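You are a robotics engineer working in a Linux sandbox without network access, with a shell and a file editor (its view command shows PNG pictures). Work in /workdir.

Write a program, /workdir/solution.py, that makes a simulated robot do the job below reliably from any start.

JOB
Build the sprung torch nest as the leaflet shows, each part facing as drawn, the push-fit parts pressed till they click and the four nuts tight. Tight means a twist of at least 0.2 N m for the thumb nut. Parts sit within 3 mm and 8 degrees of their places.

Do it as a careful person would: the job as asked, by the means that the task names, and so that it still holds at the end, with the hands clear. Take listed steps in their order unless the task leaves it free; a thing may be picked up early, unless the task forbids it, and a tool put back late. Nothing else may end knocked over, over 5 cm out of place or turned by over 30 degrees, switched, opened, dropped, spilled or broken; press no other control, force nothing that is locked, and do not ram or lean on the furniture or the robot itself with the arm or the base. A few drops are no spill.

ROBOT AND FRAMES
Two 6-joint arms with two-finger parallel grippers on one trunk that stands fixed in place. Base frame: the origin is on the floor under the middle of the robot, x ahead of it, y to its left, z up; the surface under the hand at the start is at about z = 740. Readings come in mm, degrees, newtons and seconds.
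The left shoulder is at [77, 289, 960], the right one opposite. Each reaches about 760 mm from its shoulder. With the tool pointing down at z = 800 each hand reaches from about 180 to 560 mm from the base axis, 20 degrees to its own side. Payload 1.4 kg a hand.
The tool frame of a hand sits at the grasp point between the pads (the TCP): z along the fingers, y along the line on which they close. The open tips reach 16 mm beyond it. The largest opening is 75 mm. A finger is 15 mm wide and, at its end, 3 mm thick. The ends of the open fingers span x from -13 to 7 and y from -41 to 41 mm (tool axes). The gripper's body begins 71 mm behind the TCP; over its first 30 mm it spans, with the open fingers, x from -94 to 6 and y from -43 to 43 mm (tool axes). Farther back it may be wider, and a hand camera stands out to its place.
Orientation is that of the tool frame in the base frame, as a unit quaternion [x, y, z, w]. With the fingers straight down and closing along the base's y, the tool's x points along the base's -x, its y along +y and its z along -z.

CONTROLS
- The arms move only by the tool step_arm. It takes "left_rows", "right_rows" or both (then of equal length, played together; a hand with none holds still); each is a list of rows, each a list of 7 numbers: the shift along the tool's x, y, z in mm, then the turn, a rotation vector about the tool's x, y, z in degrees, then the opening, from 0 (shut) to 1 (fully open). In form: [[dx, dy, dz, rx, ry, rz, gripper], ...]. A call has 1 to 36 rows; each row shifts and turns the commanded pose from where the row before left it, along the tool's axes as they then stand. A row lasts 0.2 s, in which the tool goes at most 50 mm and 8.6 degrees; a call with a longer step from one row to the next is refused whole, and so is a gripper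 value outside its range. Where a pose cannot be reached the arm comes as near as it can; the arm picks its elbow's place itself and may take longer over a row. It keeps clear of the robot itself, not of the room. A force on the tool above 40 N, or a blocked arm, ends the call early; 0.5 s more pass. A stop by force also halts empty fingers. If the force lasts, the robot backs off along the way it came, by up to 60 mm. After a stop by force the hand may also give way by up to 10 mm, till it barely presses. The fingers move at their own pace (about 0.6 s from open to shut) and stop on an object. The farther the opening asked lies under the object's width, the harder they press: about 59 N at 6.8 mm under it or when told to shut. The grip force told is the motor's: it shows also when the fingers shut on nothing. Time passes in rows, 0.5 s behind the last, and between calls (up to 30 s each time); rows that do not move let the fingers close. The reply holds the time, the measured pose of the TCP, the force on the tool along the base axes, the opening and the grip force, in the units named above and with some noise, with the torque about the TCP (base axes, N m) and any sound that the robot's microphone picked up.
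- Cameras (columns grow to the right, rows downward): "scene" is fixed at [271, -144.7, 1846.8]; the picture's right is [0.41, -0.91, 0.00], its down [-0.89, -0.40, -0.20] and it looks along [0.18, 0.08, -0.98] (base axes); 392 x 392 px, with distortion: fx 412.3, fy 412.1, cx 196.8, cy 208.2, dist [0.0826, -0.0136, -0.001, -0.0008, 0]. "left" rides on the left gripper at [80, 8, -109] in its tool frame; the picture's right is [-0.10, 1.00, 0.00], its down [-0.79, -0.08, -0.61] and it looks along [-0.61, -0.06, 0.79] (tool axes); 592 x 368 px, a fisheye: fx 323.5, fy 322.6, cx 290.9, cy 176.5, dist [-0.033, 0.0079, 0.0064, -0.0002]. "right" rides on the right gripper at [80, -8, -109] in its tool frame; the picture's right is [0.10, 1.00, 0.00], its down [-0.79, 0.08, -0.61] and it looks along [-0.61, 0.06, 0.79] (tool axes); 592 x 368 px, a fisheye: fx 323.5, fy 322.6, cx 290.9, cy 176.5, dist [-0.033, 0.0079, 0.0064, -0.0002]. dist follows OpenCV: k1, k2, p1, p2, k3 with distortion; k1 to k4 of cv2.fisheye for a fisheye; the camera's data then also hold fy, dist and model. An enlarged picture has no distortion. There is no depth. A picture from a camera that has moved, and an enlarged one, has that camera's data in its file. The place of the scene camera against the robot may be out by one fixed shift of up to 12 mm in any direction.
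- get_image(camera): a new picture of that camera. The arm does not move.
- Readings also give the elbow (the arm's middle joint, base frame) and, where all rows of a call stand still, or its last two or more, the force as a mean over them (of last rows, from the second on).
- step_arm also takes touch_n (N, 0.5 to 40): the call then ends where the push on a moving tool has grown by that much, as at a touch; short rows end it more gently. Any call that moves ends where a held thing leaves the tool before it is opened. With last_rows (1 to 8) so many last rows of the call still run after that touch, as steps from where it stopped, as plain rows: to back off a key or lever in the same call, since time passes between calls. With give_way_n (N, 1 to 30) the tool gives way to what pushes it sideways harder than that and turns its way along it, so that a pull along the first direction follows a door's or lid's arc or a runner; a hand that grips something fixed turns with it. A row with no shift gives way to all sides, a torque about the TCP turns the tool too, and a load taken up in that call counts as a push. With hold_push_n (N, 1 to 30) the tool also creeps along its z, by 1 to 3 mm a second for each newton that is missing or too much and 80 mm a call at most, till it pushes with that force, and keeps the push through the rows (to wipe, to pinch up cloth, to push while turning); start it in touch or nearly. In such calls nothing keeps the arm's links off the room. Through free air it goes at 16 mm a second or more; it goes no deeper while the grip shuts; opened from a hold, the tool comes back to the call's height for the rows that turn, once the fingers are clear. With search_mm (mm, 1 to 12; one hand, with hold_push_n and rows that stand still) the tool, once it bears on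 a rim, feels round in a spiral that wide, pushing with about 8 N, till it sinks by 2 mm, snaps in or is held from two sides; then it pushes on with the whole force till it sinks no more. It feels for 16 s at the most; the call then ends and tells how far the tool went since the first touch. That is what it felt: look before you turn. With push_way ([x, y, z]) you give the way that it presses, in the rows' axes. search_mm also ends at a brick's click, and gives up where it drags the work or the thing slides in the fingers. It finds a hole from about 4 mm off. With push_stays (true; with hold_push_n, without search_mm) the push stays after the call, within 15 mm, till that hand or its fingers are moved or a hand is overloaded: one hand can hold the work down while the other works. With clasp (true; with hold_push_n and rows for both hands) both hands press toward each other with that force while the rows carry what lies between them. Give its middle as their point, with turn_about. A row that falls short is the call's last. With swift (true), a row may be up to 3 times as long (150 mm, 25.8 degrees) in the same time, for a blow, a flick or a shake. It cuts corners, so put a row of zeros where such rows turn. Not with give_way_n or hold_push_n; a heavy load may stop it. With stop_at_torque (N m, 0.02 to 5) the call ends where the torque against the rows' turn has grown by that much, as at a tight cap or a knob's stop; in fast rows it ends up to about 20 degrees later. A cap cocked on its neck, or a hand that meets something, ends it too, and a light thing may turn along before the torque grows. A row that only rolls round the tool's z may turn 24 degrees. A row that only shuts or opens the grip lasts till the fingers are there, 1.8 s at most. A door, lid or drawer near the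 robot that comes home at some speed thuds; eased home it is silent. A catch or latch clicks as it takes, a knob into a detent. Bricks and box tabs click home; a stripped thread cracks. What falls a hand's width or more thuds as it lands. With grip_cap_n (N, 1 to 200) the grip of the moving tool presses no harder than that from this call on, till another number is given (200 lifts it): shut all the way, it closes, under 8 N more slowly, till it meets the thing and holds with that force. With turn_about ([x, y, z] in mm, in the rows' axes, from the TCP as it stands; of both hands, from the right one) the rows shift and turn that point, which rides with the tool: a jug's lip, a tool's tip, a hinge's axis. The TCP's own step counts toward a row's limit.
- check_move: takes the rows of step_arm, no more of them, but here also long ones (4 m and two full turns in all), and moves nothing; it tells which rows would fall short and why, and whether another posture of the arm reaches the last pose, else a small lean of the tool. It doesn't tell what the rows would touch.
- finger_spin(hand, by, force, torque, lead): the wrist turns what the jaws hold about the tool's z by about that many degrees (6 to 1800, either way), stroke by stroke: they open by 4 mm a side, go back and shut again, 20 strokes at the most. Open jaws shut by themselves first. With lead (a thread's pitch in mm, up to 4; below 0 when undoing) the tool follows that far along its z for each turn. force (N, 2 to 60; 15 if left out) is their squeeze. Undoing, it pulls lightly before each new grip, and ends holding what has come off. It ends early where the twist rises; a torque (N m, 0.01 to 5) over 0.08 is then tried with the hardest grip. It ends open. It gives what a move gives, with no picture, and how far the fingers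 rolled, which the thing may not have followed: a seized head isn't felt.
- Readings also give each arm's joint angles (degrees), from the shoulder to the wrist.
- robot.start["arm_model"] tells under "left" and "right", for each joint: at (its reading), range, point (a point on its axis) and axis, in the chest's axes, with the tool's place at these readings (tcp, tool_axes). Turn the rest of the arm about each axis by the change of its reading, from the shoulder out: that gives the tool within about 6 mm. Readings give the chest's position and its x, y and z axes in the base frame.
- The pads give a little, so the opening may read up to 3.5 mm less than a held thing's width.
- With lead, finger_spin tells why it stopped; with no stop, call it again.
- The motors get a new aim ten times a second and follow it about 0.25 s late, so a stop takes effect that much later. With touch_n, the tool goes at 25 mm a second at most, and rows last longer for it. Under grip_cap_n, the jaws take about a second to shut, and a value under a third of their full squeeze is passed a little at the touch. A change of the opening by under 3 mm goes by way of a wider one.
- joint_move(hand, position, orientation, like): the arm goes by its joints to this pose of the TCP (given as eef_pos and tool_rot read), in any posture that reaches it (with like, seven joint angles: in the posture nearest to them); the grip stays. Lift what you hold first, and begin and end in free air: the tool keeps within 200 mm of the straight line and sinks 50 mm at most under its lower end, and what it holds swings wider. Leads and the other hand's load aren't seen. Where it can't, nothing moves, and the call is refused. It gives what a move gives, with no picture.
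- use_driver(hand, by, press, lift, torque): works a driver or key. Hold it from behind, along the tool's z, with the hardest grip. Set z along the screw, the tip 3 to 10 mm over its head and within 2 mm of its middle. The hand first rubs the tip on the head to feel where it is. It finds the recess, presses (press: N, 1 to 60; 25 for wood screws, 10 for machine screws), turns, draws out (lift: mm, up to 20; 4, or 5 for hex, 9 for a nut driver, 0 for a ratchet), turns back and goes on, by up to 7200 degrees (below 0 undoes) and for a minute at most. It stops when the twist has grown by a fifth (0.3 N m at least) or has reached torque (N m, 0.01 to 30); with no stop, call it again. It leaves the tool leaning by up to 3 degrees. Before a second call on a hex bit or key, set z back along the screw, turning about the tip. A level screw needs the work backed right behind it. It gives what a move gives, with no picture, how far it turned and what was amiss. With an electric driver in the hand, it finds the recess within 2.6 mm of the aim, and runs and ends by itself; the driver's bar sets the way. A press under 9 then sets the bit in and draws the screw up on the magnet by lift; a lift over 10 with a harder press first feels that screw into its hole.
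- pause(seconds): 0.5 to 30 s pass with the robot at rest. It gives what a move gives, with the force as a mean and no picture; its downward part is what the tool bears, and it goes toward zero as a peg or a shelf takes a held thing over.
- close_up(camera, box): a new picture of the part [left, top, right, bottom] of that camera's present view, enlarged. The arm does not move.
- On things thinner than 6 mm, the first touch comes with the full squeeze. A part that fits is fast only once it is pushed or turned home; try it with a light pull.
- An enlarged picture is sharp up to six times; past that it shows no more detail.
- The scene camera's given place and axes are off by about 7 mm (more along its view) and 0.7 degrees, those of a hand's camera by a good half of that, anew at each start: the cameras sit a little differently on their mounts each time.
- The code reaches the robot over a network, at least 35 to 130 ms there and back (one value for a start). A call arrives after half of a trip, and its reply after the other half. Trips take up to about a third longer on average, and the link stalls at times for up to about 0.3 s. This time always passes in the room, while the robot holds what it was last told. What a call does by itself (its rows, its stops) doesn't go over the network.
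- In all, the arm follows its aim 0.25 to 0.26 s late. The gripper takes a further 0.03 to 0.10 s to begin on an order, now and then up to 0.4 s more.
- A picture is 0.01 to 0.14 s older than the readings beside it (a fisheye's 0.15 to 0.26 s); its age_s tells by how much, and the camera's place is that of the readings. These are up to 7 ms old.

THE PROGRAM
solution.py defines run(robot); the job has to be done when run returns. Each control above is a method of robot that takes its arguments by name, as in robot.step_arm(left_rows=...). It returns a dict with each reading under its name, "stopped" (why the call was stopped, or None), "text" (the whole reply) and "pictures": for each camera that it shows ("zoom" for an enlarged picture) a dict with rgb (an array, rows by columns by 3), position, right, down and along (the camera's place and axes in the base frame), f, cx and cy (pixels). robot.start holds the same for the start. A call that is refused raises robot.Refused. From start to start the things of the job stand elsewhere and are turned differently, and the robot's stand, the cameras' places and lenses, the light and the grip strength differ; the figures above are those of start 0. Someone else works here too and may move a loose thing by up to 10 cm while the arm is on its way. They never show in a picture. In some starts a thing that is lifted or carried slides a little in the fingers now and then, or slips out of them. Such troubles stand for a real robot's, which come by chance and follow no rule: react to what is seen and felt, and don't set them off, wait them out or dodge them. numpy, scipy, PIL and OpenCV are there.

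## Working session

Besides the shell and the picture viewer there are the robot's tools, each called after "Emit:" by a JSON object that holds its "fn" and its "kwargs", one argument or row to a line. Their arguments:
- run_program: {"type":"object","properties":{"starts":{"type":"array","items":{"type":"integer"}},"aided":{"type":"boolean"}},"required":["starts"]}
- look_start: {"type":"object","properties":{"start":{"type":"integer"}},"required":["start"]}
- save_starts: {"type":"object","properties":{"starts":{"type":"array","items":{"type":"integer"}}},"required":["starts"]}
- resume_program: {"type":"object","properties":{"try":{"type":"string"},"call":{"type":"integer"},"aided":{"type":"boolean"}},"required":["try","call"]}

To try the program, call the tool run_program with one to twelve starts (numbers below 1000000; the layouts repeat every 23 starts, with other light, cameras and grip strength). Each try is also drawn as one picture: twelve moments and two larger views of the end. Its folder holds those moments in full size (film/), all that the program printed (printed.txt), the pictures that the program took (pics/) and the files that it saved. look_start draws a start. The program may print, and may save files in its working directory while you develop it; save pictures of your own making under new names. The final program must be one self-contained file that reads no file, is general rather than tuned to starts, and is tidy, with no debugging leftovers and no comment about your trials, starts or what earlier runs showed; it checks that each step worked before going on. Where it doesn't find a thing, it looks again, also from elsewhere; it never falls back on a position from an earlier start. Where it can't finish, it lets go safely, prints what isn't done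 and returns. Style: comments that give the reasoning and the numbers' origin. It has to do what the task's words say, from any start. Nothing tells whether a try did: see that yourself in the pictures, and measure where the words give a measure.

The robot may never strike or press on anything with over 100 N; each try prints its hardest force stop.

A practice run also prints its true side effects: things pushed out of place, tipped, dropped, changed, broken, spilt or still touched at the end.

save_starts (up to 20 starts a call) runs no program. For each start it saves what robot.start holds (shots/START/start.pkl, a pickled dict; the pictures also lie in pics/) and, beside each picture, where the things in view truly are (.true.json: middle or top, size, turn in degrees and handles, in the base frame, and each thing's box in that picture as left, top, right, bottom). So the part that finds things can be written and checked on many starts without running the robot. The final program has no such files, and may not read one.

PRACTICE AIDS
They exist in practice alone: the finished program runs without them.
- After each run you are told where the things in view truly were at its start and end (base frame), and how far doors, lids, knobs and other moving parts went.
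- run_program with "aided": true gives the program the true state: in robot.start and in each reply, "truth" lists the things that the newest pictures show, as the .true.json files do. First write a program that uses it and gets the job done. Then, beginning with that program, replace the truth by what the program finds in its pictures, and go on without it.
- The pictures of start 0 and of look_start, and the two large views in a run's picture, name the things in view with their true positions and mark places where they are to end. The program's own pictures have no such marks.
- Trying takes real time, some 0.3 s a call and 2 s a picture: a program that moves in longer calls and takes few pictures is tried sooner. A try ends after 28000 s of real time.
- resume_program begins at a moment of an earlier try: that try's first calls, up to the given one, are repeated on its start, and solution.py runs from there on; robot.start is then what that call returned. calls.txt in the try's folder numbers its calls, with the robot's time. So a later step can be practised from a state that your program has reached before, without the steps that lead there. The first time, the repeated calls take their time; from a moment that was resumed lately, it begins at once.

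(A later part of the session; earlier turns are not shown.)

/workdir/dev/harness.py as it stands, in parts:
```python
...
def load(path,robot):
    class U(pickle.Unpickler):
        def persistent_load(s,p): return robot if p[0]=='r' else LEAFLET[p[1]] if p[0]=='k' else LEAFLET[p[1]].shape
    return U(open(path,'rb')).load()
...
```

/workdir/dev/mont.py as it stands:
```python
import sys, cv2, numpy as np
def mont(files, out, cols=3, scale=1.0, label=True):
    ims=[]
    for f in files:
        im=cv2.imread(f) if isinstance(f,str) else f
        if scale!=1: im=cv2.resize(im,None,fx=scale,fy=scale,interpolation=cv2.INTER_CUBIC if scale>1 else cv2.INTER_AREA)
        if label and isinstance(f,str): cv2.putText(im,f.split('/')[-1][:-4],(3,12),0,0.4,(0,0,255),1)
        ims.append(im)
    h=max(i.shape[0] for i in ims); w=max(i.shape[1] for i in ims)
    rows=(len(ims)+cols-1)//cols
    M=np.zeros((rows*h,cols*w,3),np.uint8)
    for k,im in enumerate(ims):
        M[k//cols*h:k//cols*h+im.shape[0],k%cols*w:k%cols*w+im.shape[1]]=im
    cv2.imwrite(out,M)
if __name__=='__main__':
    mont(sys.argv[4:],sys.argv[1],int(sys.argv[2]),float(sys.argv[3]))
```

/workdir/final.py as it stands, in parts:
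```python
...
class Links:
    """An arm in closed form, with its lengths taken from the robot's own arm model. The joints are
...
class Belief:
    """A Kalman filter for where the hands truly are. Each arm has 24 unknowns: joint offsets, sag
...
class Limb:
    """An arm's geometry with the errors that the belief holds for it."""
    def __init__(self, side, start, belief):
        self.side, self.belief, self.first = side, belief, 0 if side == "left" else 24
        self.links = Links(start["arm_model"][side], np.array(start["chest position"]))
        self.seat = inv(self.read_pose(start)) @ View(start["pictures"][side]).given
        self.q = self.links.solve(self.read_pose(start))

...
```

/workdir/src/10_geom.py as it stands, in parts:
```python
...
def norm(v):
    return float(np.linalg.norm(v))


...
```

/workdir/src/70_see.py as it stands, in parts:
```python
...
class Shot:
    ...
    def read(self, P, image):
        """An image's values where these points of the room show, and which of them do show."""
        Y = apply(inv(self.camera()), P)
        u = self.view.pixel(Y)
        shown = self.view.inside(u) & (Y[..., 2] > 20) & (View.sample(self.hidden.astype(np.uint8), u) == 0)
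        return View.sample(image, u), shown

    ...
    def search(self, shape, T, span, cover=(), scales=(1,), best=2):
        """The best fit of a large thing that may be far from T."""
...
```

```bash
cd /workdir; cat > dev/tx.py <<'E'
import sys,re
# tx.py run from to: compact call list
t=open('/workdir/runs/%s/texts.txt'%sys.argv[1]).read(); a,b=int(sys.argv[2]),int(sys.argv[3])
for blk in t.split('\n#')[0:]:
    blk=blk.lstrip('#'); n=int(blk.split()[0])
    if a<=n<=b:
        head=blk.split('\n')[0]; side='left' if 'left' in head else 'right'
        if 'step_arm' not in head: continue
        g=lambda k:(re.search(side+'_'+k+r': (.*)',blk) or [0,''])[1]
        rest=[l[:70] for l in blk.split('\n') if l.startswith(('stopped','heard')) or 'reach' in l]
        print(n,side[0],re.search(r'rows.: (\d+)',head)[1],g('eef_pos'),'F',g('wrist_force'),'M',g('moment'),'w',g('gripper_width'),*rest)
E
python3 dev/tx.py 041_start32 22 32; grep -E "^\[2[0-9] " runs/041_start32/out.txt | cut -c1-200 | tail -n 6; echo; python3 dev/tx.py 041_start29 32 39; echo;  python3 dev/tx.py 041_start25 38 44;  python3 dev/tx.py 041_start25 107 113; ls runs/041_start32/pics | head -30 | tr '\n' ' '
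```

```text
22 r 20 [705.3, -196.5, 808.8] F [-9.6, -1.7, 0.8] M [-0.01, -0.01, 0.03] w 52.1
24 r 7 [713.8, -200.2, 780.8] F [1.3, 0.3, 0.2] M [0.03, -0.01, 0.01] w 38.1
25 r 7 [726.8, -198.1, 778.1] F [-7.1, -1.4, -0.2] M [-0.08, 0.07, -0.02] w 38.1
26 r 6 [723.0, -199.6, 790.5] F [-0.7, 0.3, 1.7] M [0.03, -0.08, 0.01] w 38.1
27 r 15 [722.5, -198.4, 771.6] F [10.6, 1.5, -2.8] M [-0.01, 0.1, -0.01] w 38.1 stopped in row 15 (right hand): the force on the tool passed its limit
28 r 1 [723.1, -198.5, 773.7] F [3.8, -1.4, 0.7] M [0.03, 0.0, 0.03] w 38.1
29 r 23 [308.6, -269.1, 994.1] F [1.0, -0.2, 0.8] M [0.0, -0.01, 0.0] w 38.1
30 r 20 [708.8, -201.2, 801.9] F [-5.9, -0.8, 0.9] M [0.0, 0.02, 0.05] w 51.9
32 r 5 [709.1, -201.8, 785.0] F [3.0, 1.0, -0.7] M [-0.02, 0.02, -0.01] w 37.9
[21 35s r97 c17]   way thumb nut [ 712. -196.] inf 4.0 thumb nut 4.0
[21 35s r102 c20] leg thumb nut right [ 500. -350.] (705,-197) h10 t40 q[ 9 78 20 39 -1 -1] (493,-349) h-10 t40 q[ -6  33 111  -8   2   3]
[23 57s r125 c20] locate thumb nut [0.94 0.94 0.94] [ 7.11 -3.69 -1.98] z -2.0 yaw 0 lean 0.2
[25 62s r131 c20]   at grasp [-6.9  0.6  0.6  0.2 -1.9  0.2] [5.43 1.6  3.95]
[29 74s r148 c24]   way thumb nut [ 719.11 -199.69] inf 4.4 thumb nut 4.4
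[29 74s r150 c25] leg thumb nut right [ 500. -350.] (712,-201) h10 t44 q[ 8 74 29 29 -1 -1] (493,-349) h-10 t44 q[ -6  32 115 -15   3   3]

32 l 21 [309.8, 269.3, 989.4] F [0.6, 0.2, 0.4] M [0.07, 0.02, 0.06] w 74.9
33 r 21 [678.2, -29.4, 802.5] F [0.8, -0.4, 0.6] M [-0.02, 0.01, -0.03] w 53.2
35 r 6 [688.5, -23.8, 797.8] F [0.4, -0.3, -0.1] M [0.0, 0.0, -0.03] w 39.0
36 r 9 [698.2, -19.4, 812.6] F [-2.1, -1.1, 0.6] M [0.03, -0.11, -0.06] w 39.0
37 r 11 [680.9, -28.8, 781.8] F [-29.9, -11.4, 1.5] M [0.02, -0.07, -0.02] w 39.0
38 r 13 [671.6, -31.9, 760.5] F [6.7, 2.3, -1.7] M [0.0, 0.12, -0.04] w 39.0 stopped in row 1 (right hand): the force on the tool passed its limit 
39 r 1 [674.3, -30.9, 768.9] F [8.2, 3.3, -0.7] M [-0.08, 0.11, -0.02] w 39.0

38 r 7 [720.0, -106.7, 801.1] F [-7.8, -1.3, -0.3] M [-0.01, -0.11, -0.01] w 74.8
40 r 5 [719.5, -109.9, 779.5] F [9.5, 1.6, -2.3] M [0.03, 0.01, 0.03] w 60.4
41 r 6 [732.1, -105.7, 788.1] F [-7.6, -1.1, 1.7] M [0.02, -0.07, -0.04] w 60.4
42 r 7 [724.5, -108.6, 783.2] F [8.5, 1.7, -1.6] M [-0.02, 0.09, 0.02] w 60.4
43 r 9 [721.5, -107.4, 764.3] F [-9.1, -2.0, 2.6] M [-0.15, 0.04, -0.11] w 60.6
44 r 1 [722.1, -108.3, 765.4] F [-12.3, -2.7, 2.3] M [-0.01, -0.09, 0.04] w 39.4
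107 r 28 [304.2, -263.8, 975.1] F [-2.4, -0.2, -2.7] M [-0.04, -0.03, 0.03] w 55.7
108 l 22 [686.2, 33.1, 807.7] F [-9.5, 2.9, 1.1] M [0.0, -0.06, 0.03] w 52.2
110 l 6 [699.3, 28.8, 792.6] F [-9.9, 3.3, 1.9] M [0.01, -0.08, 0.04] w 38.2
111 l 9 [696.8, 26.5, 767.4] F [8.9, -3.2, -3.5] M [0.05, 0.1, -0.03] w 38.2 stopped in row 6 (left hand): the force on the tool passed its limit a
112 l 1 [696.1, 27.1, 774.9] F [-10.3, 4.0, 2.3] M [-0.1, -0.06, -0.05] w 38.2
113 l 22 [312.6, 272.0, 998.0] F [-1.5, -0.7, -0.2] M [-0.01, 0.04, 0.02] w 38.2
000_left.json 000_left.png 000_right.json 000_right.png 000_scene.json 000_scene.png 002_left.json 002_left.png 005_left.json 005_left.png 007_left.json 007_left.png 010_left.json 010_left.png 012_left.json 012_left.png 016_right.json 016_right.png 019_right.json 019_right.png 021_right.json 021_right.png 024_right.json 024_right.png 026_right.json 026_right.png 029_zoom.json 029_zoom.png 040_zoom.json 040_zoom.png 
```

```bash
cd /workdir/runs/041_start29; ls; sed -n 33,37p calls.txt | cut -c1-400; awk '/^#35 /,/^#37 /' texts.txt | cut -c1-200 | grep -v -E "^left|chest"; grep -E "^\[31 " out.txt | cut -c1-200
```

```text
calls.txt
ck_0022_survey.pkl
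ck_0116_limit_switch.pkl
ck_0133_stop_buffer.pkl
ck_0153_stop_buffer.pkl
ck_0173_red_spring.pkl
ck_0204_red_spring.pkl
ck_0235_blue_spring.pkl
ck_0265_blue_spring.pkl
dbg
film
film.png
out.txt
pics
printed.txt
solution.py
texts.txt
33 100.0 s step_arm
34 100.2 s close_up
35 102.3 s step_arm
36 104.8 s step_arm
37 107.6 s step_arm
#35 step_arm {'right_rows': 6}
time: 102.3
right_eef_pos: [688.5, -23.8, 797.8]
right_tool_rot: [-0.355, 0.83, 0.148, 0.404]
right_wrist_force: [0.4, -0.3, -0.1]
right_moment: [0.0, 0.0, -0.03]
right_gripper_width: 39.0
right_finger_force: 0.1
right_joint angles: [20.6, 85.4, 0.0, 17.5, 28.5, 72.6, -17.8]
right_elbow: [324.3, -201.1, 980.0]
right joints allow a turn about the tool's z of: [0.0, -100.0]
#36 step_arm {'right_rows': 9}
time: 104.8
right_eef_pos: [698.2, -19.4, 812.6]
right_tool_rot: [-0.356, 0.816, 0.147, 0.431]
right_wrist_force: [-2.1, -1.1, 0.6]
right_moment: [0.03, -0.11, -0.06]
right_gripper_width: 39.0
right_finger_force: 0.1
right_joint angles: [20.7, 85.2, 0.0, 16.5, 26.1, 72.6, -17.9]
right_elbow: [325.6, -198.8, 982.2]
right joints allow a turn about the tool's z of: [0.0, -100.0]
#37 step_arm {'right_rows': 11}
[31 88s r179 c26] locate sensor [0.64] [-7.02 -2.87  2.43] z 4.6 yaw -49 lean 1.2
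[31 88s r180 c27] leg sensor right [475. 200.] (679,-28) h41 t47 q[ 21  82  14  36 -14 -14] (470,194) h50 t47 q[51 66 47 16  1  0]
```

```bash
cd /workdir; cat > dev/elb.py <<'E'
from core import *
import re
st=pickle.load(open('/workdir/shots/0/start.pkl','rb')); print(np.array(st['arm_model']['left']['range']).tolist())
L=Links(st['arm_model']['left'],np.array(st['chest position'])); a=Limb('left',st,Belief()); print(np.degrees(a.q),st['left_joint angles'],L.lengths)
rows=[];G=[]
for f in glob.glob('/workdir/runs/04[1]_*/texts.txt')+glob.glob('/workdir/runs/039_*/texts.txt'):
    E={}
    for blk in open(f).read().split('\n#'):
        head=blk.split('\n')[0]
        if 'step_arm' not in head: continue
        s='left' if 'left' in head else 'right'
        q=eval(re.search(s+r'_joint angles: (.*)',blk)[1]); F=eval(re.search(s+r'_wrist_force: (.*)',blk)[1])
        rows.append((q[3],np.hypot(F[0],F[1]),'passed its limit' in blk)); E[int(head.lstrip('#').split()[0])]=q[3]
    last=-9
    for l in open(f.replace('texts','out')):
        if 'at grasp' in l:
            n=int(l[1:].split()[0]); x=[float(v) for v in re.findall(r'-?\d+\.\d*',l.split('at grasp')[1])]; G.append((E.get(n,0),norm(x[:3]),n-last<4)); last=n
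R=np.array(rows); G=np.array(G)
for lo,hi in [(0,25),(25,30),(30,35),(35,40),(40,45),(45,50),(50,60),(60,80),(80,170)]:
    m=(R[:,0]>=lo)&(R[:,0]<hi); g=(G[:,0]>=lo)&(G[:,0]<hi)
    print(lo,hi,m.sum(),'F',np.percentile(R[m,1],[50,90,100]) if m.any() else '','stops',R[m,2].sum(),'| miss first',[np.percentile(G[g&(G[:,2]==k),1],[50,90,100]) if (g&(G[:,2]==k)).any() else '' for k in (0,1)],g.sum())
E
cd dev; python3 elb.py
```

```text
[[-148.0, 173.0], [-88.0, 118.0], [0.0, 0.0], [2.0, 175.0], [-88.0, 88.0], [2.0, 178.0], [-118.0, 118.0]]
[-32.03  16.89  72.52  90.25   0.33 -31.57] [32.0, 16.9, 0.0, 86.2, 76.6, 89.6, 31.6] [ 20.03 264.03 252.21  74.  ]
0 25 24 F [ 7.76 12.74 32.  ] stops 2.0 | miss first [array([14.63, 30.1 , 30.55]), array([11.29, 16.93, 18.35])] 8
25 30 21 F [ 6.68 11.05 13.21] stops 1.0 | miss first [array([2.07, 4.59, 4.71]), array([3.19, 6.51, 7.34])] 8
30 35 22 F [ 6.63 10.82 14.12] stops 0.0 | miss first [array([2.89, 4.75, 5.13]), array([4.86, 5.1 , 5.16])] 6
35 40 79 F [ 6.68 12.24 16.05] stops 0.0 | miss first [array([3.26, 3.59, 3.6 ]), array([4.27, 6.84, 7.49])] 8
40 45 271 F [ 4.69 11.59 15.41] stops 0.0 | miss first [array([2.48, 3.85, 4.19]), array([2.86, 3.37, 3.43])] 12
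45 50 678 F [ 4.31  9.54 14.03] stops 0.0 | miss first [array([1.32, 1.81, 2.36]), array([2.04, 4.03, 4.77])] 13
50 60 1834 F [ 4.14  9.58 15.36] stops 0.0 | miss first [array([1.84, 3.5 , 4.82]), array([1.85, 3.09, 4.51])] 59
60 80 2933 F [ 3.2   7.63 12.  ] stops 2.0 | miss first [array([1.68, 3.13, 4.25]), array([1.79, 3.01, 3.28])] 90
80 170 3593 F [ 1.56  4.05 11.83] stops 1.0 | miss first [array([1.42, 2.84, 4.95]), array([1.34, 2.96, 4.45])] 228
```

```bash
cd /workdir; for s in 26 34 32; do python3 dev/lg.py 041_start$s 200 480| grep -E "bush|stock" | cut -c1-300; echo; done; python3 dev/lg.py 041_start33 0 140 | cut -c1-300
```

```text
288 589s guide bush right last (381,-90) h30 t25 (544,-63) h25 t25 | L0.94 (1.3,-0.0,c12.9,0°) peck (0.4,0.1,c-18.6,1°) down4.9
Trouble with the guide bush: stopped in row 3 (right hand): the force on the tool passed its limit at 40 N (the readings are from after the stop); the commanded pose is now the measured one put down [-3.9 -4.6 -2.  -0.3  0.6 -0.3]
311 638s guide bush right last (495,-33) h50 t25 (544,-63) h25 t25 | L0.94 (0.7,-0.0,c13.1,0°) peck (0.5,0.1,c-19.1,2°) down0.1 P7:-1.0 P12:-2.2 SEATED E0.91/z-0.5
333 676s guide bush right last (474,-350) h-10 t18 (532,-233) h6 t18 | L0.87 (0.9,0.2,c11.4,1°) peck (-0.5,0.7,c-14.8,2°) down0.3 P7:-0.7 P12:-1.7 SEATED E0.83/z-0.1
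353 712s guide bush right last (392,-406) h-90 t35 (595,-239) h6 t35 | L0.92 (-0.8,-2.2,c14.5,2°) peck (-0.0,0.5,c-16.9,2°) down-0.9 P7:-2.0 P12:-3.2 SEATED E0.95/z0.0
Trouble with the guide bush: no guide bush is to be seen nest 0.72 [ 1.3 -1.4  0.2 -0.6 -0.4 -0.1]
396 791s stock 18
422 840s stock 19
422 840s guide bush left [525.  75.] (727,144) h-0 t53 (517,80) h-30 t53 | L0.32
Trouble with the guide bush: the guide bush is not where it was seen nest 0.71 [-0.3 -0.1 -0.5 -0.7 -0.3  0.2]
448 892s stock 18
474 941s stock 19
474 941s guide bush left [525.  75.] (727,144) h-0 t53 (517,80) h-30 t53 | L0.32
Trouble with the guide bush: the guide bush is not where it was seen
Trouble with the guide bush: the guide bush is not where it was seen
Trouble with the guide bush: the guide bush is not where it was seen
Trouble with the guide bush: the guide bush is not where it was seen
Trouble with the guide bush: the guide bush is not where it was seen
core.Trouble: many tries did not fit the guide bush

239 504s guide bush left last (409,-70) h-40 t25 (521,38) h-27 t25 | L0.90 (0.2,0.4,c11.3,1°) peck s0.52/3.0 (0.6,1.1,c-16.8,1°) down6.5 wriggled 7 [-0.7 -0.2 -1.2  0.6 -0.1 -0.1] [-1.4, 1.1, 3.9] P7:-1.9 P12:-3.4 SEATED E0.89/z-0.4
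266 555s guide bush right last (603,-201) h10 t30 (498,-137) h23 t30 | L0.91 (1.3,1.1,c11.3,1°) peck (0.2,0.5,c-15.3,2°) down4.3
Trouble with the guide bush: stopped in row 3 (right hand): the force on the tool passed its limit at 40 N (the readings are from after the stop); the commanded pose is now the measured one put down [-4.9 -0.4 -2.2 -0.1  0.5  0.1]
292 610s guide bush right last (442,-127) h20 t25 (499,-137) h23 t25 | L0.94 (1.7,0.4,c12.6,1°) peck (0.2,0.1,c-17.2,2°) down-0.4 P7:-1.1 P12:-1.9 SEATED E0.87/z-0.2
312 644s guide bush right last (587,-271) h-10 t30 (565,-145) h13 t30 | L0.92
Trouble with the guide bush: the fingers closed on 0 mm, not on the guide bush nest 0.82 [ 3.5 -1.4 -2.1 -0.4 -0.4  0.1]
343 699s stock 19
343 699s guide bush right last (504,-245) h10 t25 (565,-148) h13 t25 | L0.32
Trouble with the guide bush: the guide bush is not where it was seen nest 0.8 [-1.6 -0.8 -1.5 -0.3 -0.4  0.2]
368 747s stock 19
368 747s guide bush right last (504,-241) h10 t25 (564,-146) h13 t25 | L0.60
370 756s guide bush right last (470,-259) h-0 t25 (564,-146) h13 t25 | L0.72
Trouble with the guide bush: the fingers closed on 0 mm, not on the guide bush nest 0.79 [ 1.   0.4 -1.4 -0.3 -0.5 -0.1]
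399 804s stock 19
399 804s guide bush right last (504,-241) h10 t25 (564,-147) h13 t25 | L0.15
Trouble with the guide bush: the guide bush is not where it was seen nest 0.81 [-1.9 -0.1 -0.6 -0.2 -0.3  0.2]
424 852s stock 19
424 852s guide bush right last (504,-241) h10 t25 (565,-145) h13 t25 | L0.32
Trouble with the guide bush: the guide bush is not where it was seen nest 0.81 [ 2.   0.2 -1.  -0.2 -0.4 -0.2]
449 899s stock 19
449 899s guide bush right last (504,-241) h10 t25 (564,-147) h13 t25 | L0.76
451 910s guide bush right last (469,-259) h-0 t25 (564,-147) h13 t25 | L0.73
Trouble with the guide bush: the fingers closed on 0 mm, not on the guide bush nest 0.82 [-0.5 -0.3 -1.2 -0.2 -0.4 -0. ]
480 958s stock 19
480 958s guide bush right last (504,-241) h10 t25 (564,-147) h13 t25 |
Trouble with the guide bush: the fingers closed on 0 mm, not on the guide bush
core.Trouble: many tries did not fit the guide bush

252 522s guide bush right last (364,-126) h30 t30 (558,-34) h24 t30 | L0.94 h0.91/1.8 (-0.7,1.0,c11.2,1°) peck (0.4,0.0,c-18.9,1°) down5.6 wriggled 7 [ 0.1  0.8 -0.3  0.3 -0.3 -0.3] [0.1, -0.1, 2.8] P7:-1.6 P12:-3.1 SEATED E0.93/z0.8
279 575s guide bush right last (623,-264) h-0 t30 (570,-204) h14 t30 | L0.90 (2.0,1.4,c12.4,0°) peck (0.5,0.8,c-13.7,2°) down0.1 P7:-1.3 P12:-2.8 SEATED E0.92/z-0.2
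301 613s guide bush right last (431,-316) h-0 t30 (637,-200) h14 t30 | L0.95 (-0.3,0.5,c18.6,0°) (-0.5,0.5,c13.5,0°) peck (-0.8,0.2,c-18.4,2°) down-0.1 P7:-1.8 P12:-3.6 SEATED E0.95/z-0.1
324 653s guide bush right [ 475. -100.] (724,-432) h-30 t50 (467,-104) h30 t50 | L0.90
Trouble with the guide bush: the fingers closed on 0 mm, not on the guide bush nest 0.78 [ 1.  -1.1 -1.   0.5 -0.   0.1]
355 710s stock 18
381 757s stock 19 way guide bush [780. 116.] inf inf guide bush inf L0.26 L0.57
386 771s guide bush left [500.  50.] (698,105) h-10 t50 (492,54) h-30 t50 | L0.18
Trouble with the guide bush: the guide bush is not where it was seen nest 0.78 [ 0.6 -1.1 -1.  -0.4 -0.1 -0. ]
411 815s stock 19 way guide bush [780. 116.] inf inf guide bush inf L0.37 L0.57
416 829s guide bush left [500.  50.] (698,105) h-10 t50 (492,54) h-30 t50 | L0.20
Trouble with the guide bush: the guide bush is not where it was seen nest 0.81 [ 0.1  0.8 -0.8 -0.  -0.3 -0. ]
441 872s stock 18
467 919s stock 18
Trouble with the guide bush: no guide bush is to be seen
Trouble with the guide bush: the guide bush is not where it was seen
Trouble with the guide bush: no guide bush is to be seen
Trouble with the guide bush: the guide bush is not where it was seen
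core.Trouble: many tries did not fit the guide bush


22 38s stock 19 way stop buffer [664. -68.] 6.5 53.2 tube 3.1 L0.86 slot 103 24.8 7.7
25 58s tube right [300.  75.] (656,-120) h13 t40 (297,69) h60 t40 | L0.81 h0.85/1.6 put down [ 0.2 -0.8 -1.4 -0.2 -0.2  0.2]
35 81s limit switch right last (428,-272) h-0 t25 (527,-58) h21 t25 | L0.29
Trouble with the limit switch: the limit switch is not where it was seen heard: thud, thud nest 0.8 [-1.2  0.2 -0.4 -0.1  0.1  0.2]
60 133s stock 18
86 183s stock 18
86 183s limit switch right last (440,-276) h-0 t25 (527,-57) h21 t25 | L0.26
Trouble with the limit switch: the limit switch is not where it was seen nest 0.82 [-0.6 -0.5 -0.4 -0.1  0.1 -0.1]
111 235s stock 16
137 285s stock 17
Trouble with the limit switch: no limit switch is to be seen
Trouble with the limit switch: no limit switch is to be seen
Trouble with the limit switch: no limit switch is to be seen
Trouble with the limit switch: no limit switch is to be seen
Trouble with the limit switch: no limit switch is to be seen
Traceback (most recent call last):
core.Trouble: many tries did not fit the limit switch
```

```bash
cd /workdir; python3 dev/lg.py 041_start24 940 1200 | grep -E "tube|stock|sensor|ring" | cut -c1-900; for s in 25 28 31; do grep -B7 "not on its post" runs/041_start$s/out.txt | cut -c1-130; done; for s in 23 25 26 28; do grep -E "\] nest " runs/041_start$s/out.txt | head -n 8 | cut -c1-90; echo; done
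```

```text
949 1824s ring right last (658,-252) h-0 t35 (544,-171) h89 t35 | L0.92 s0.45/1.0 (-1.8,-0.5,c13.8,1°) peck heard: snap (-0.1,0.1,c-6.6,1°)♪snap SEATED E0.69/z0.4 L0.85 slot 28 35.7 8.6
971 1873s tube right [ 525. -300.] (762,-439) h-32 t70 (519,-290) h-60 t70 | L0.87 h0.85/2.2 put down [ 1.8  2.4  1.  -0.6 -0.   0.1] L0.82 slot 359 89.0 12.6
984 1902s tube right last (526,-302) h99 t25 (542,-62) h9 t25 | L0.83 h0.38/5.1 (1.7,-2.1,c19.4,1°) h0.37/0.4 (1.8,-1.8,c18.6,1°) h0.38/0.4 (1.8,-1.7,c19.0,1°) h0.39/0.3 (1.7,-1.5,c19.2,1°) h0.40/0.6 (1.4,-1.3,c19.7,1°) h0.40/0.3 (1.3,-1.0,c19.8,1°) h0.41/0.2 (0.9,-0.5,c19.7,1°) h0.40/0.3 (0.6,0.1,c19.4,1°) h0.41/0.2 (0.4,0.4,c19.6,1°) h0.41/0.0 (0.1,0.9,c19.5,1°) h0.39/0.4 (-0.3,1.7,c19.1,1°) h0.40/0.1 (-0.6,2.0,c19.0,1°) h0.40/0.1 (-0.8,2.3,c19.3,1°) h0.41/0.3 s0.53/0.6 (-0.9,2.4,c19.4,1°) h0.43/0.1 (-1.3,2.7,c19.5,1°) h0.42/0.1 (-1.4,3.0,c19.5,2°) h0.41/0.2 (-1.8,3.5,c19.4,1°) h0.41/0.5 (-2.1,4.0,c18.9,1°)
Trouble with the tube: the tube does not go on h0.31/0.6 put down [-0.4 -2.6 14.6 -0.6 -0.5 -0.3] L0.84 slot 292 110.9 14.0
1056 2011s tube right last (447,-47) h42 t30 (538,-62) h19 t30 | L0.79 s0.32/3.5
Trouble with the tube: the nest is not where it was put down [ 1.3 -2.  -0.6 -0.3  0.2 -0.3] nest 0.61 [ 3.3  0.6 -0.6 -0.5 -0.4 -0.2]
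1094 2077s stock 18
1120 2122s stock 18
Trouble with the tube: no tube is to be seen nest 0.6 [-0.1  1.3 -0.4 -0.3 -0.1 -0.1]
1143 2162s stock 18
1169 2206s stock 18
Trouble with the tube: no tube is to be seen nest 0.56 [-0.1  2.   0.2 -0.1 -0.1  0.1]
1192 2245s stock 18
Trouble with the tube: no tube is to be seen
Trouble with the tube: no tube is to be seen
Trouble with the tube: no tube is to be seen
core.Trouble: many tries did not fit the tube
[571 1176s r2193 c158]   twist 0.11 15 64.1 24.6 [-1.5, -0.2, 0.2] [-0.08, 0.11, 0.1]
[572 1177s r2197 c158]   twist 0.19 15 64.1 24.6 [-4.9, 0.1, 0.1] [-0.17, -0.02, 0.15]
[573 1178s r2202 c158]   twist 0.16 15 64.1 24.6 [-8.1, 1.1, 0.8] [-0.05, -0.03, 0.09]
[574 1179s r2207 c158]   twist 0.18 15 64.1 24.6 [-8.7, 1.9, 1.4] [-0.04, -0.15, 0.09]
[579 1186s r2221 c160] sight 0.55 [1.1 1.3 0.4 0.4 0.1 0.1]
[579 1186s r2221 c160]   surprise 4 [-0.   0.2 -0.   0.1  0.1  0.1]
[579 1186s r2221 c160] examine thumb nut 0.38 [ 0.2  0.3 -0.3 -0.7  0.9 -0. ]
Trouble with the thumb nut: the thumb nut is not on its post
[802 1551s r3315 c148]   width 24.7 26.0
[803 1555s r3329 c148]   twist 0.12 2 71.1 24.7 [-4.3, 0.2, 1.8] [0.03, 0.13, 0.09]
[807 1563s r3343 c148]   width 24.5 26.0
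[808 1567s r3355 c148]   twist 0.15 3 70.6 24.5 [-8.7, 0.9, -0.1] [0.01, 0.54, 0.09]
[813 1574s r3369 c149] sight 0.45 [ 3.  -2.1  2.1  0.3 -1.4 -0.2]
[813 1574s r3369 c149]   surprise 40 [ 0.1 -0.1  0.1  0.1 -0.1 -0.1]
[813 1574s r3369 c149] examine thumb nut 0.33 [ 0.5  0.4 -2.1  0.4 -1.9 -0. ]
Trouble with the thumb nut: the thumb nut is not on its post
[629 1272s r2693 c131]   width 24.6 26.0
[630 1276s r2706 c131]   twist 0.08 2 70.9 24.6 [-7.7, -3.5, 0.2] [-0.19, 0.22, 0.05]
[634 1284s r2716 c131]   width 24.6 26.0
[635 1288s r2732 c131]   twist 0.14 3 70.4 24.3 [-8.5, -3.9, 2.6] [-0.23, 0.47, 0.1]
[640 1295s r2743 c132] sight 0.45 [-0.  -1.7 -1.6 -0.6  0.1  0.2]
[640 1295s r2743 c132]   surprise 10 [-0.2 -0.2 -0.1 -0.2  0.1  0.1]
[640 1295s r2743 c132] examine thumb nut 0.37 [ 0.1  0.5  1.9 -2.7 -0.   0. ]
Trouble with the thumb nut: the thumb nut is not on its post
[119 232s r485 c38] nest 0.83 [-1.4  1.6 -4.2  0.3  0.3  0.1]
[423 820s r1647 c117] nest 0.49 [ 1.2  0.1 -1.6  0.4  0.  -0. ]
[423 820s r1662 c131] nest 0.49 [ 1.2  0.1 -1.6  0.4  0.  -0. ]
[446 872s r1723 c132] nest 0.53 [ 1.5  0.8 -0.5  0.2  0.1 -0.1]
[446 872s r1738 c144] nest 0.53 [ 1.5  0.8 -0.5  0.2  0.1 -0.1]
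[469 921s r1802 c145] nest 0.52 [ 1.2  0.9 -1.2  0.2  0.1 -0.1]
[469 921s r1813 c155] nest 0.52 [ 1.2  0.9 -1.2  0.2  0.1 -0.1]
[494 975s r1875 c158] nest 0.51 [ 1.5  0.5 -0.8  0.1  0.1 -0.1]

[68 141s r274 c26] nest 0.81 [-0.9 -1.6 -2.8 -0.3  0.3 -0. ]
[602 1227s r2269 c162] nest 0.53 [-1.5 -1.9  0.7 -0.4 -0.  -0.7]
[602 1227s r2283 c176] nest 0.53 [-1.5 -1.9  0.7 -0.4 -0.  -0.7]
[625 1279s r2333 c177] nest 0.55 [-2.3 -1.2  1.1 -0.3 -0.1 -0.6]
[625 1279s r2346 c191] nest 0.55 [-2.3 -1.2  1.1 -0.3 -0.1 -0.6]
[648 1331s r2394 c192] nest 0.51 [-2.5 -1.5  0.6 -0.4  0.1 -0.6]
[648 1331s r2404 c202] nest 0.51 [-2.5 -1.5  0.6 -0.4  0.1 -0.6]

[396 791s r1479 c103] nest 0.72 [ 1.3 -1.4  0.2 -0.6 -0.4 -0.1]
[448 892s r1597 c112] nest 0.71 [-0.3 -0.1 -0.5 -0.7 -0.3  0.2]
[500 995s r1733 c121] nest 0.7 [-0.   0.1  0.2 -0.6 -0.3 -0.1]
[526 1048s r1799 c127] nest 0.52 [-10.   -4.6   1.1   2.4   2.1   1.3]
[526 1048s r1809 c137] nest 0.52 [-10.   -4.6   1.1   2.4   2.1   1.3]
[549 1097s r1860 c138] nest 0.75 [-1.1  0.2 -0.8 -0.6 -0.2  0.3]
[601 1197s r1966 c146] nest 0.7 [ 0.5  0.2  0.1 -0.5 -0.2 -0.2]
[653 1299s r2085 c156] nest 0.75 [ 0.4  0.3  0.3 -0.4 -0.2 -0.1]

[836 1614s r3413 c150] nest 0.56 [ 2.  -2.  -0.6 -0.6 -0.5  0.2]
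[885 1699s r3500 c156] nest 0.57 [ 0.8  0.  -0.7 -0.6 -0.2 -0. ]
[934 1784s r3592 c161] nest 0.55 [-1.1 -0.3 -0.2 -0.5 -0.2 -0.1]
[934 1784s r3602 c172] nest 0.55 [-1.1 -0.3 -0.2 -0.5 -0.2 -0.1]
[957 1832s r3649 c173] nest 0.58 [-0.4  0.2 -0.2 -0.6 -0.1 -0. ]
[1006 1918s r3746 c179] nest 0.54 [-0.2 -1.4 -0.8 -0.7 -0.6 -0. ]
[1006 1918s r3758 c190] nest 0.54 [-0.2 -1.4 -0.8 -0.7 -0.6 -0. ]
[1029 1966s r3801 c191] nest 0.58 [-0.6  0.2 -0.  -0.5 -0.3  0.1]
```

```bash
cd /workdir; wc -l src/*.py; cat src/10_geom.py src/40_kin.py
```

```text
    79 src/10_geom.py
   155 src/20_shape.py
   133 src/25_parts.py
   176 src/30_view.py
   159 src/40_kin.py
   202 src/50_arm.py
   324 src/60_world.py
   437 src/70_see.py
   354 src/80_work.py
    14 src/90_run.py
  2033 total
import copy
import itertools
import math

import cv2
import numpy as np
from scipy.spatial import ConvexHull
from scipy.spatial.transform import Rotation

cv2.setNumThreads(1)

TABLE = 740.0                       # height of the bench, from the task
UP = np.array([0.0, 0.0, 1.0])


# ---------------------------------------------------------------- poses (4 x 4, mm)

def turn(v):
    """Rotation matrix of a rotation vector in radians."""
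    return cv2.Rodrigues(np.asarray(v, float))[0]


def unturn(R):
    """Rotation vector in radians of a rotation matrix."""
    return Rotation.from_matrix(R[:3, :3]).as_rotvec()


def pose(p=(0, 0, 0), R=None, yaw=0.0):
    T = np.eye(4)
    T[:3, :3] = turn(UP * math.radians(yaw)) if R is None else R
    T[:3, 3] = p
    return T


def inv(T):
    return pose(-T[:3, :3].T @ T[:3, 3], T[:3, :3].T)


def apply(T, P):
    return np.asarray(P, float) @ T[:3, :3].T + T[:3, 3]


def nudge(x):
    """Pose of six numbers: a shift, then a rotation vector."""
    return pose(x[:3], turn(x[3:]))


def six(T):
    return np.r_[T[:3, 3], unturn(T)]


def shifted(T, d):
    return pose(T[:3, 3] + d, T[:3, :3])


def yaw_of(T):
    return math.degrees(math.atan2(T[1, 0], T[0, 0]))


def lean_of(T):
    return math.degrees(math.acos(np.clip(T[2, 2], -1, 1)))


def wrap(a, period=360.0):
    return (a + period / 2) % period - period / 2


def unit(v):
    return v / np.maximum(np.linalg.norm(v, axis=-1, keepdims=True), 1e-9)


def norm(v):
    return float(np.linalg.norm(v))


def attitude(heading, tilt):
    """Tool axes with the closing line level: the camera looks toward heading, and the
    fingers swing from straight down by tilt toward that heading (degrees)."""
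    return turn(UP * math.radians(heading)) @ turn([0, -math.radians(tilt), 0]) @ np.diag([-1.0, 1, -1])
# ---------------------------------------------------------------- arm geometry

def spin(axis, a):
    """Rotation matrices about one coordinate axis for an array of angles."""
    i, j = (axis + 1) % 3, (axis + 2) % 3
    R = np.zeros(np.shape(a) + (3, 3))
    R[..., axis, axis] = 1
    R[..., i, i] = R[..., j, j] = np.cos(a)
    R[..., j, i] = np.sin(a)
    R[..., i, j] = -R[..., j, i]
    return R


class Links:
    """An arm in closed form, with its lengths taken from the robot's own arm model. The joints are
    swivel, shoulder, elbow (0 when straight), wrist pitch, wrist yaw and roll, in radians."""
    # The stated ranges (the bent forearm moves two of them by 14 degrees) less 4 degrees for friction.
    # The swivel stays over the bench; the elbow is neither straight nor folded against the trunk.
    LOW = np.radians([-75, -60, 10, -70, -84, -114])
    HIGH = np.radians([75, 110, 135, 98, 84, 114])

    def __init__(self, model, chest):
        P = np.array(model["point"])[[0, 1, 3, 4, 5, 6]] + chest
        A = unit(np.array(model["axis"])[[0, 1, 3, 4, 5, 6]])
        self.foot = np.r_[P[0, :2], P[1, 2]]
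        wrist = P[5] + A[5] * ((P[4] - P[5]) @ A[5])        # where the last two axes cross

        def across(v):
            return norm(v - A[1] * (v @ A[1]))
        self.lengths = np.array([across(P[1] - self.foot), across(P[2] - P[1]), across(P[3] - P[2]), across(wrist - P[3])])
        self.tcp = np.array(model["tool_axes"]) @ (np.array(model["tcp"]) + chest - wrist)

    def chain(self, q):
        """The tool's pose and its Jacobian (mm and radians a radian, base axes)."""
        swivel = spin(2, q[0])
        slopes = np.r_[math.pi / 2, np.cumsum(q[1:4])]
        P = self.foot + np.cumsum(self.lengths[:, None] * np.c_[np.sin(slopes), np.zeros(4), np.cos(slopes)], 0) @ swivel.T
        pitched = swivel @ spin(1, slopes[3])
        R = pitched @ spin(0, q[4]) @ spin(2, q[5])
        p = P[3] + R @ self.tcp
        axes = np.array([UP, *[swivel[:, 1]] * 3, pitched[:, 0], R[:, 2]])
        return pose(p, R), np.vstack([np.cross(axes, p - np.array([self.foot, *P, P[3]])).T, axes.T])

    def solve(self, T):
        """Joints for an array of poses; out of reach, the elbow comes out negative."""
        W = T[..., :3, 3] - T[..., :3, :3] @ self.tcp - self.foot
        swivel = np.arctan2(W[..., 1], W[..., 0])
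        Q = spin(2, -swivel) @ T[..., :3, :3]
        slope = np.arctan2(Q[..., 0, 2], Q[..., 2, 2]) % (2 * math.pi)
        l0, l1, l2, l3 = self.lengths
        r, z = np.hypot(W[..., 0], W[..., 1]) - l0 - l3 * np.sin(slope), W[..., 2] - l3 * np.cos(slope)
        bend = (r * r + z * z - l1 * l1 - l2 * l2) / (2 * l1 * l2)
        elbow = np.arccos(np.clip(bend, -1, 1))
        shoulder = np.arctan2(r, z) - np.arctan2(l2 * np.sin(elbow), l1 + l2 * np.cos(elbow))
        return np.stack([swivel, shoulder, np.where(bend > 1, 1 - bend, elbow), slope - shoulder - elbow,
                         -np.arcsin(np.clip(Q[..., 1, 2], -1, 1)), np.arctan2(Q[..., 1, 0], Q[..., 1, 1])], -1)

    @classmethod
    def room(cls, q):
        """Degrees left to the nearest joint limit."""
        return np.degrees(np.minimum(q - cls.LOW, cls.HIGH - q).min(-1))


class Belief:
    """A Kalman filter for where the hands truly are. Each arm has 24 unknowns: joint offsets, sag
    of the three pitch joints, a shift of the whole arm, the camera's seat, and a remainder that
    holds only near the present posture. The last three unknowns are the nest base's place."""
    OFFSET, SAG, SHIFT, SEAT, REST = slice(0, 6), slice(6, 9), slice(9, 12), slice(12, 18), slice(18, 24)
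    SPREAD = np.r_[np.radians([0.5, 0.7, 0.7, 3, 2, 2, 0.5, 0.5, 0.5]), [12] * 3,
                   [5] * 3, np.radians([0.3] * 3), [1.0] * 3, np.radians([0.2] * 3)]
    LOOSE = np.array([60.0, 60.0, 0.3])        # how little is known of a base that is newly found

    def __init__(self):
        self.x = np.zeros(51)
        self.P = np.diag(np.r_[self.SPREAD, self.SPREAD, self.LOOSE] ** 2)

    def base(self, x=None):
        x = self.x if x is None else x
        return pose((x[48], x[49], TABLE), yaw=math.degrees(x[50]))

    def put_base(self, B, spread):
        self.x[48:] = B[0, 3], B[1, 3], math.radians(yaw_of(B))
        self.P[48:], self.P[:, 48:] = 0, 0
        self.P[48:, 48:] = np.diag(np.square(spread))

    def loosen(self, mm, degrees):
        """The base may have been pushed by about so much."""
        self.P[48:, 48:] += np.diag([mm, mm, math.radians(degrees)]) ** 2

    def fade(self, arm, angle):
        """The remainder is forgotten as the joints travel; 0.6 rad is about a hand's width of travel.
        Even the least move stirs the play in the gears."""
        i = np.arange(18, 24) + arm.first
        keep = 0.85 * math.exp(-angle / 0.6)
        self.x[i] *= keep
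        self.P[i] *= keep
        self.P[:, i] *= keep
        self.P[i, i] += (1 - keep ** 2) * self.SPREAD[self.REST] ** 2

    def learn(self, predict, fit, gate=40.0):
        """Takes in a fit whose pose predict(x) should give. False if it is too unlikely."""
        x = self.x.copy()
        noise = np.linalg.inv(fit.info + np.eye(6) * 1e-4) + np.diag([0.1] * 3 + [5e-4] * 3) ** 2
        for _ in range(3):
            r = six(inv(fit.T) @ predict(x))
            H = np.stack([(six(inv(fit.T) @ predict(x + 1e-5 * e)) - r) / 1e-5 for e in np.eye(51)], 1)
            miss = -r - H @ (self.x - x)
            S = H @ self.P @ H.T + noise
            K = np.linalg.solve(S, H @ self.P).T
            x = self.x + K @ miss
            if np.abs(r[:3]).max() < 3:
                break
        self.surprise = float(miss @ np.linalg.solve(S, miss))
        if self.surprise > gate:
            return False
        self.x, self.P = x, self.P - K @ S @ K.T
        return True


class Limb:
    """An arm's geometry with the errors that the belief holds for it."""

    def __init__(self, side, start, belief):
        self.side, self.belief, self.first = side, belief, 0 if side == "left" else 24
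        self.links = Links(start["arm_model"][side], np.array(start["chest position"]))
        self.seat = inv(self.read_pose(start)) @ View(start["pictures"][side]).given
        self.q = self.links.solve(self.read_pose(start))

    def read_pose(self, reply):
        return pose(reply[self.side + "_eef_pos"], Rotation.from_quat(reply[self.side + "_tool_rot"]).as_matrix())

    def errors(self, x=None):
        return (self.belief.x if x is None else x)[self.first:self.first + 24]

    @staticmethod
    def slant(q, e):
        """Joint errors at q: the offsets, and sag by how level the link behind each joint lies."""
        d = np.broadcast_to(e[Belief.OFFSET], q.shape).copy()
        d[..., 1:4] += e[Belief.SAG] * np.sin(np.cumsum(q[..., 1:4], -1))
        return d

    def tool(self, q=None, x=None):
        """The tool's true pose at these joint readings."""
        q, e = self.q if q is None else q, self.errors(x)
        return shifted(self.links.chain(q + self.slant(q, e))[0], e[Belief.SHIFT]) @ nudge(e[Belief.REST])

    def mount(self, x=None):
        return self.seat @ nudge(self.errors(x)[Belief.SEAT])

    def camera(self, x=None):
        return self.tool(x=x) @ self.mount(x)

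    def joints(self, T):
        """The joint readings that put the tool truly at T (an array of poses)."""
        e = self.errors()
        T = T @ inv(nudge(e[Belief.REST]))
        T[..., :3, 3] -= e[Belief.SHIFT]
        q = self.links.solve(T)
        return q - self.slant(q - self.slant(q, e), e)
```

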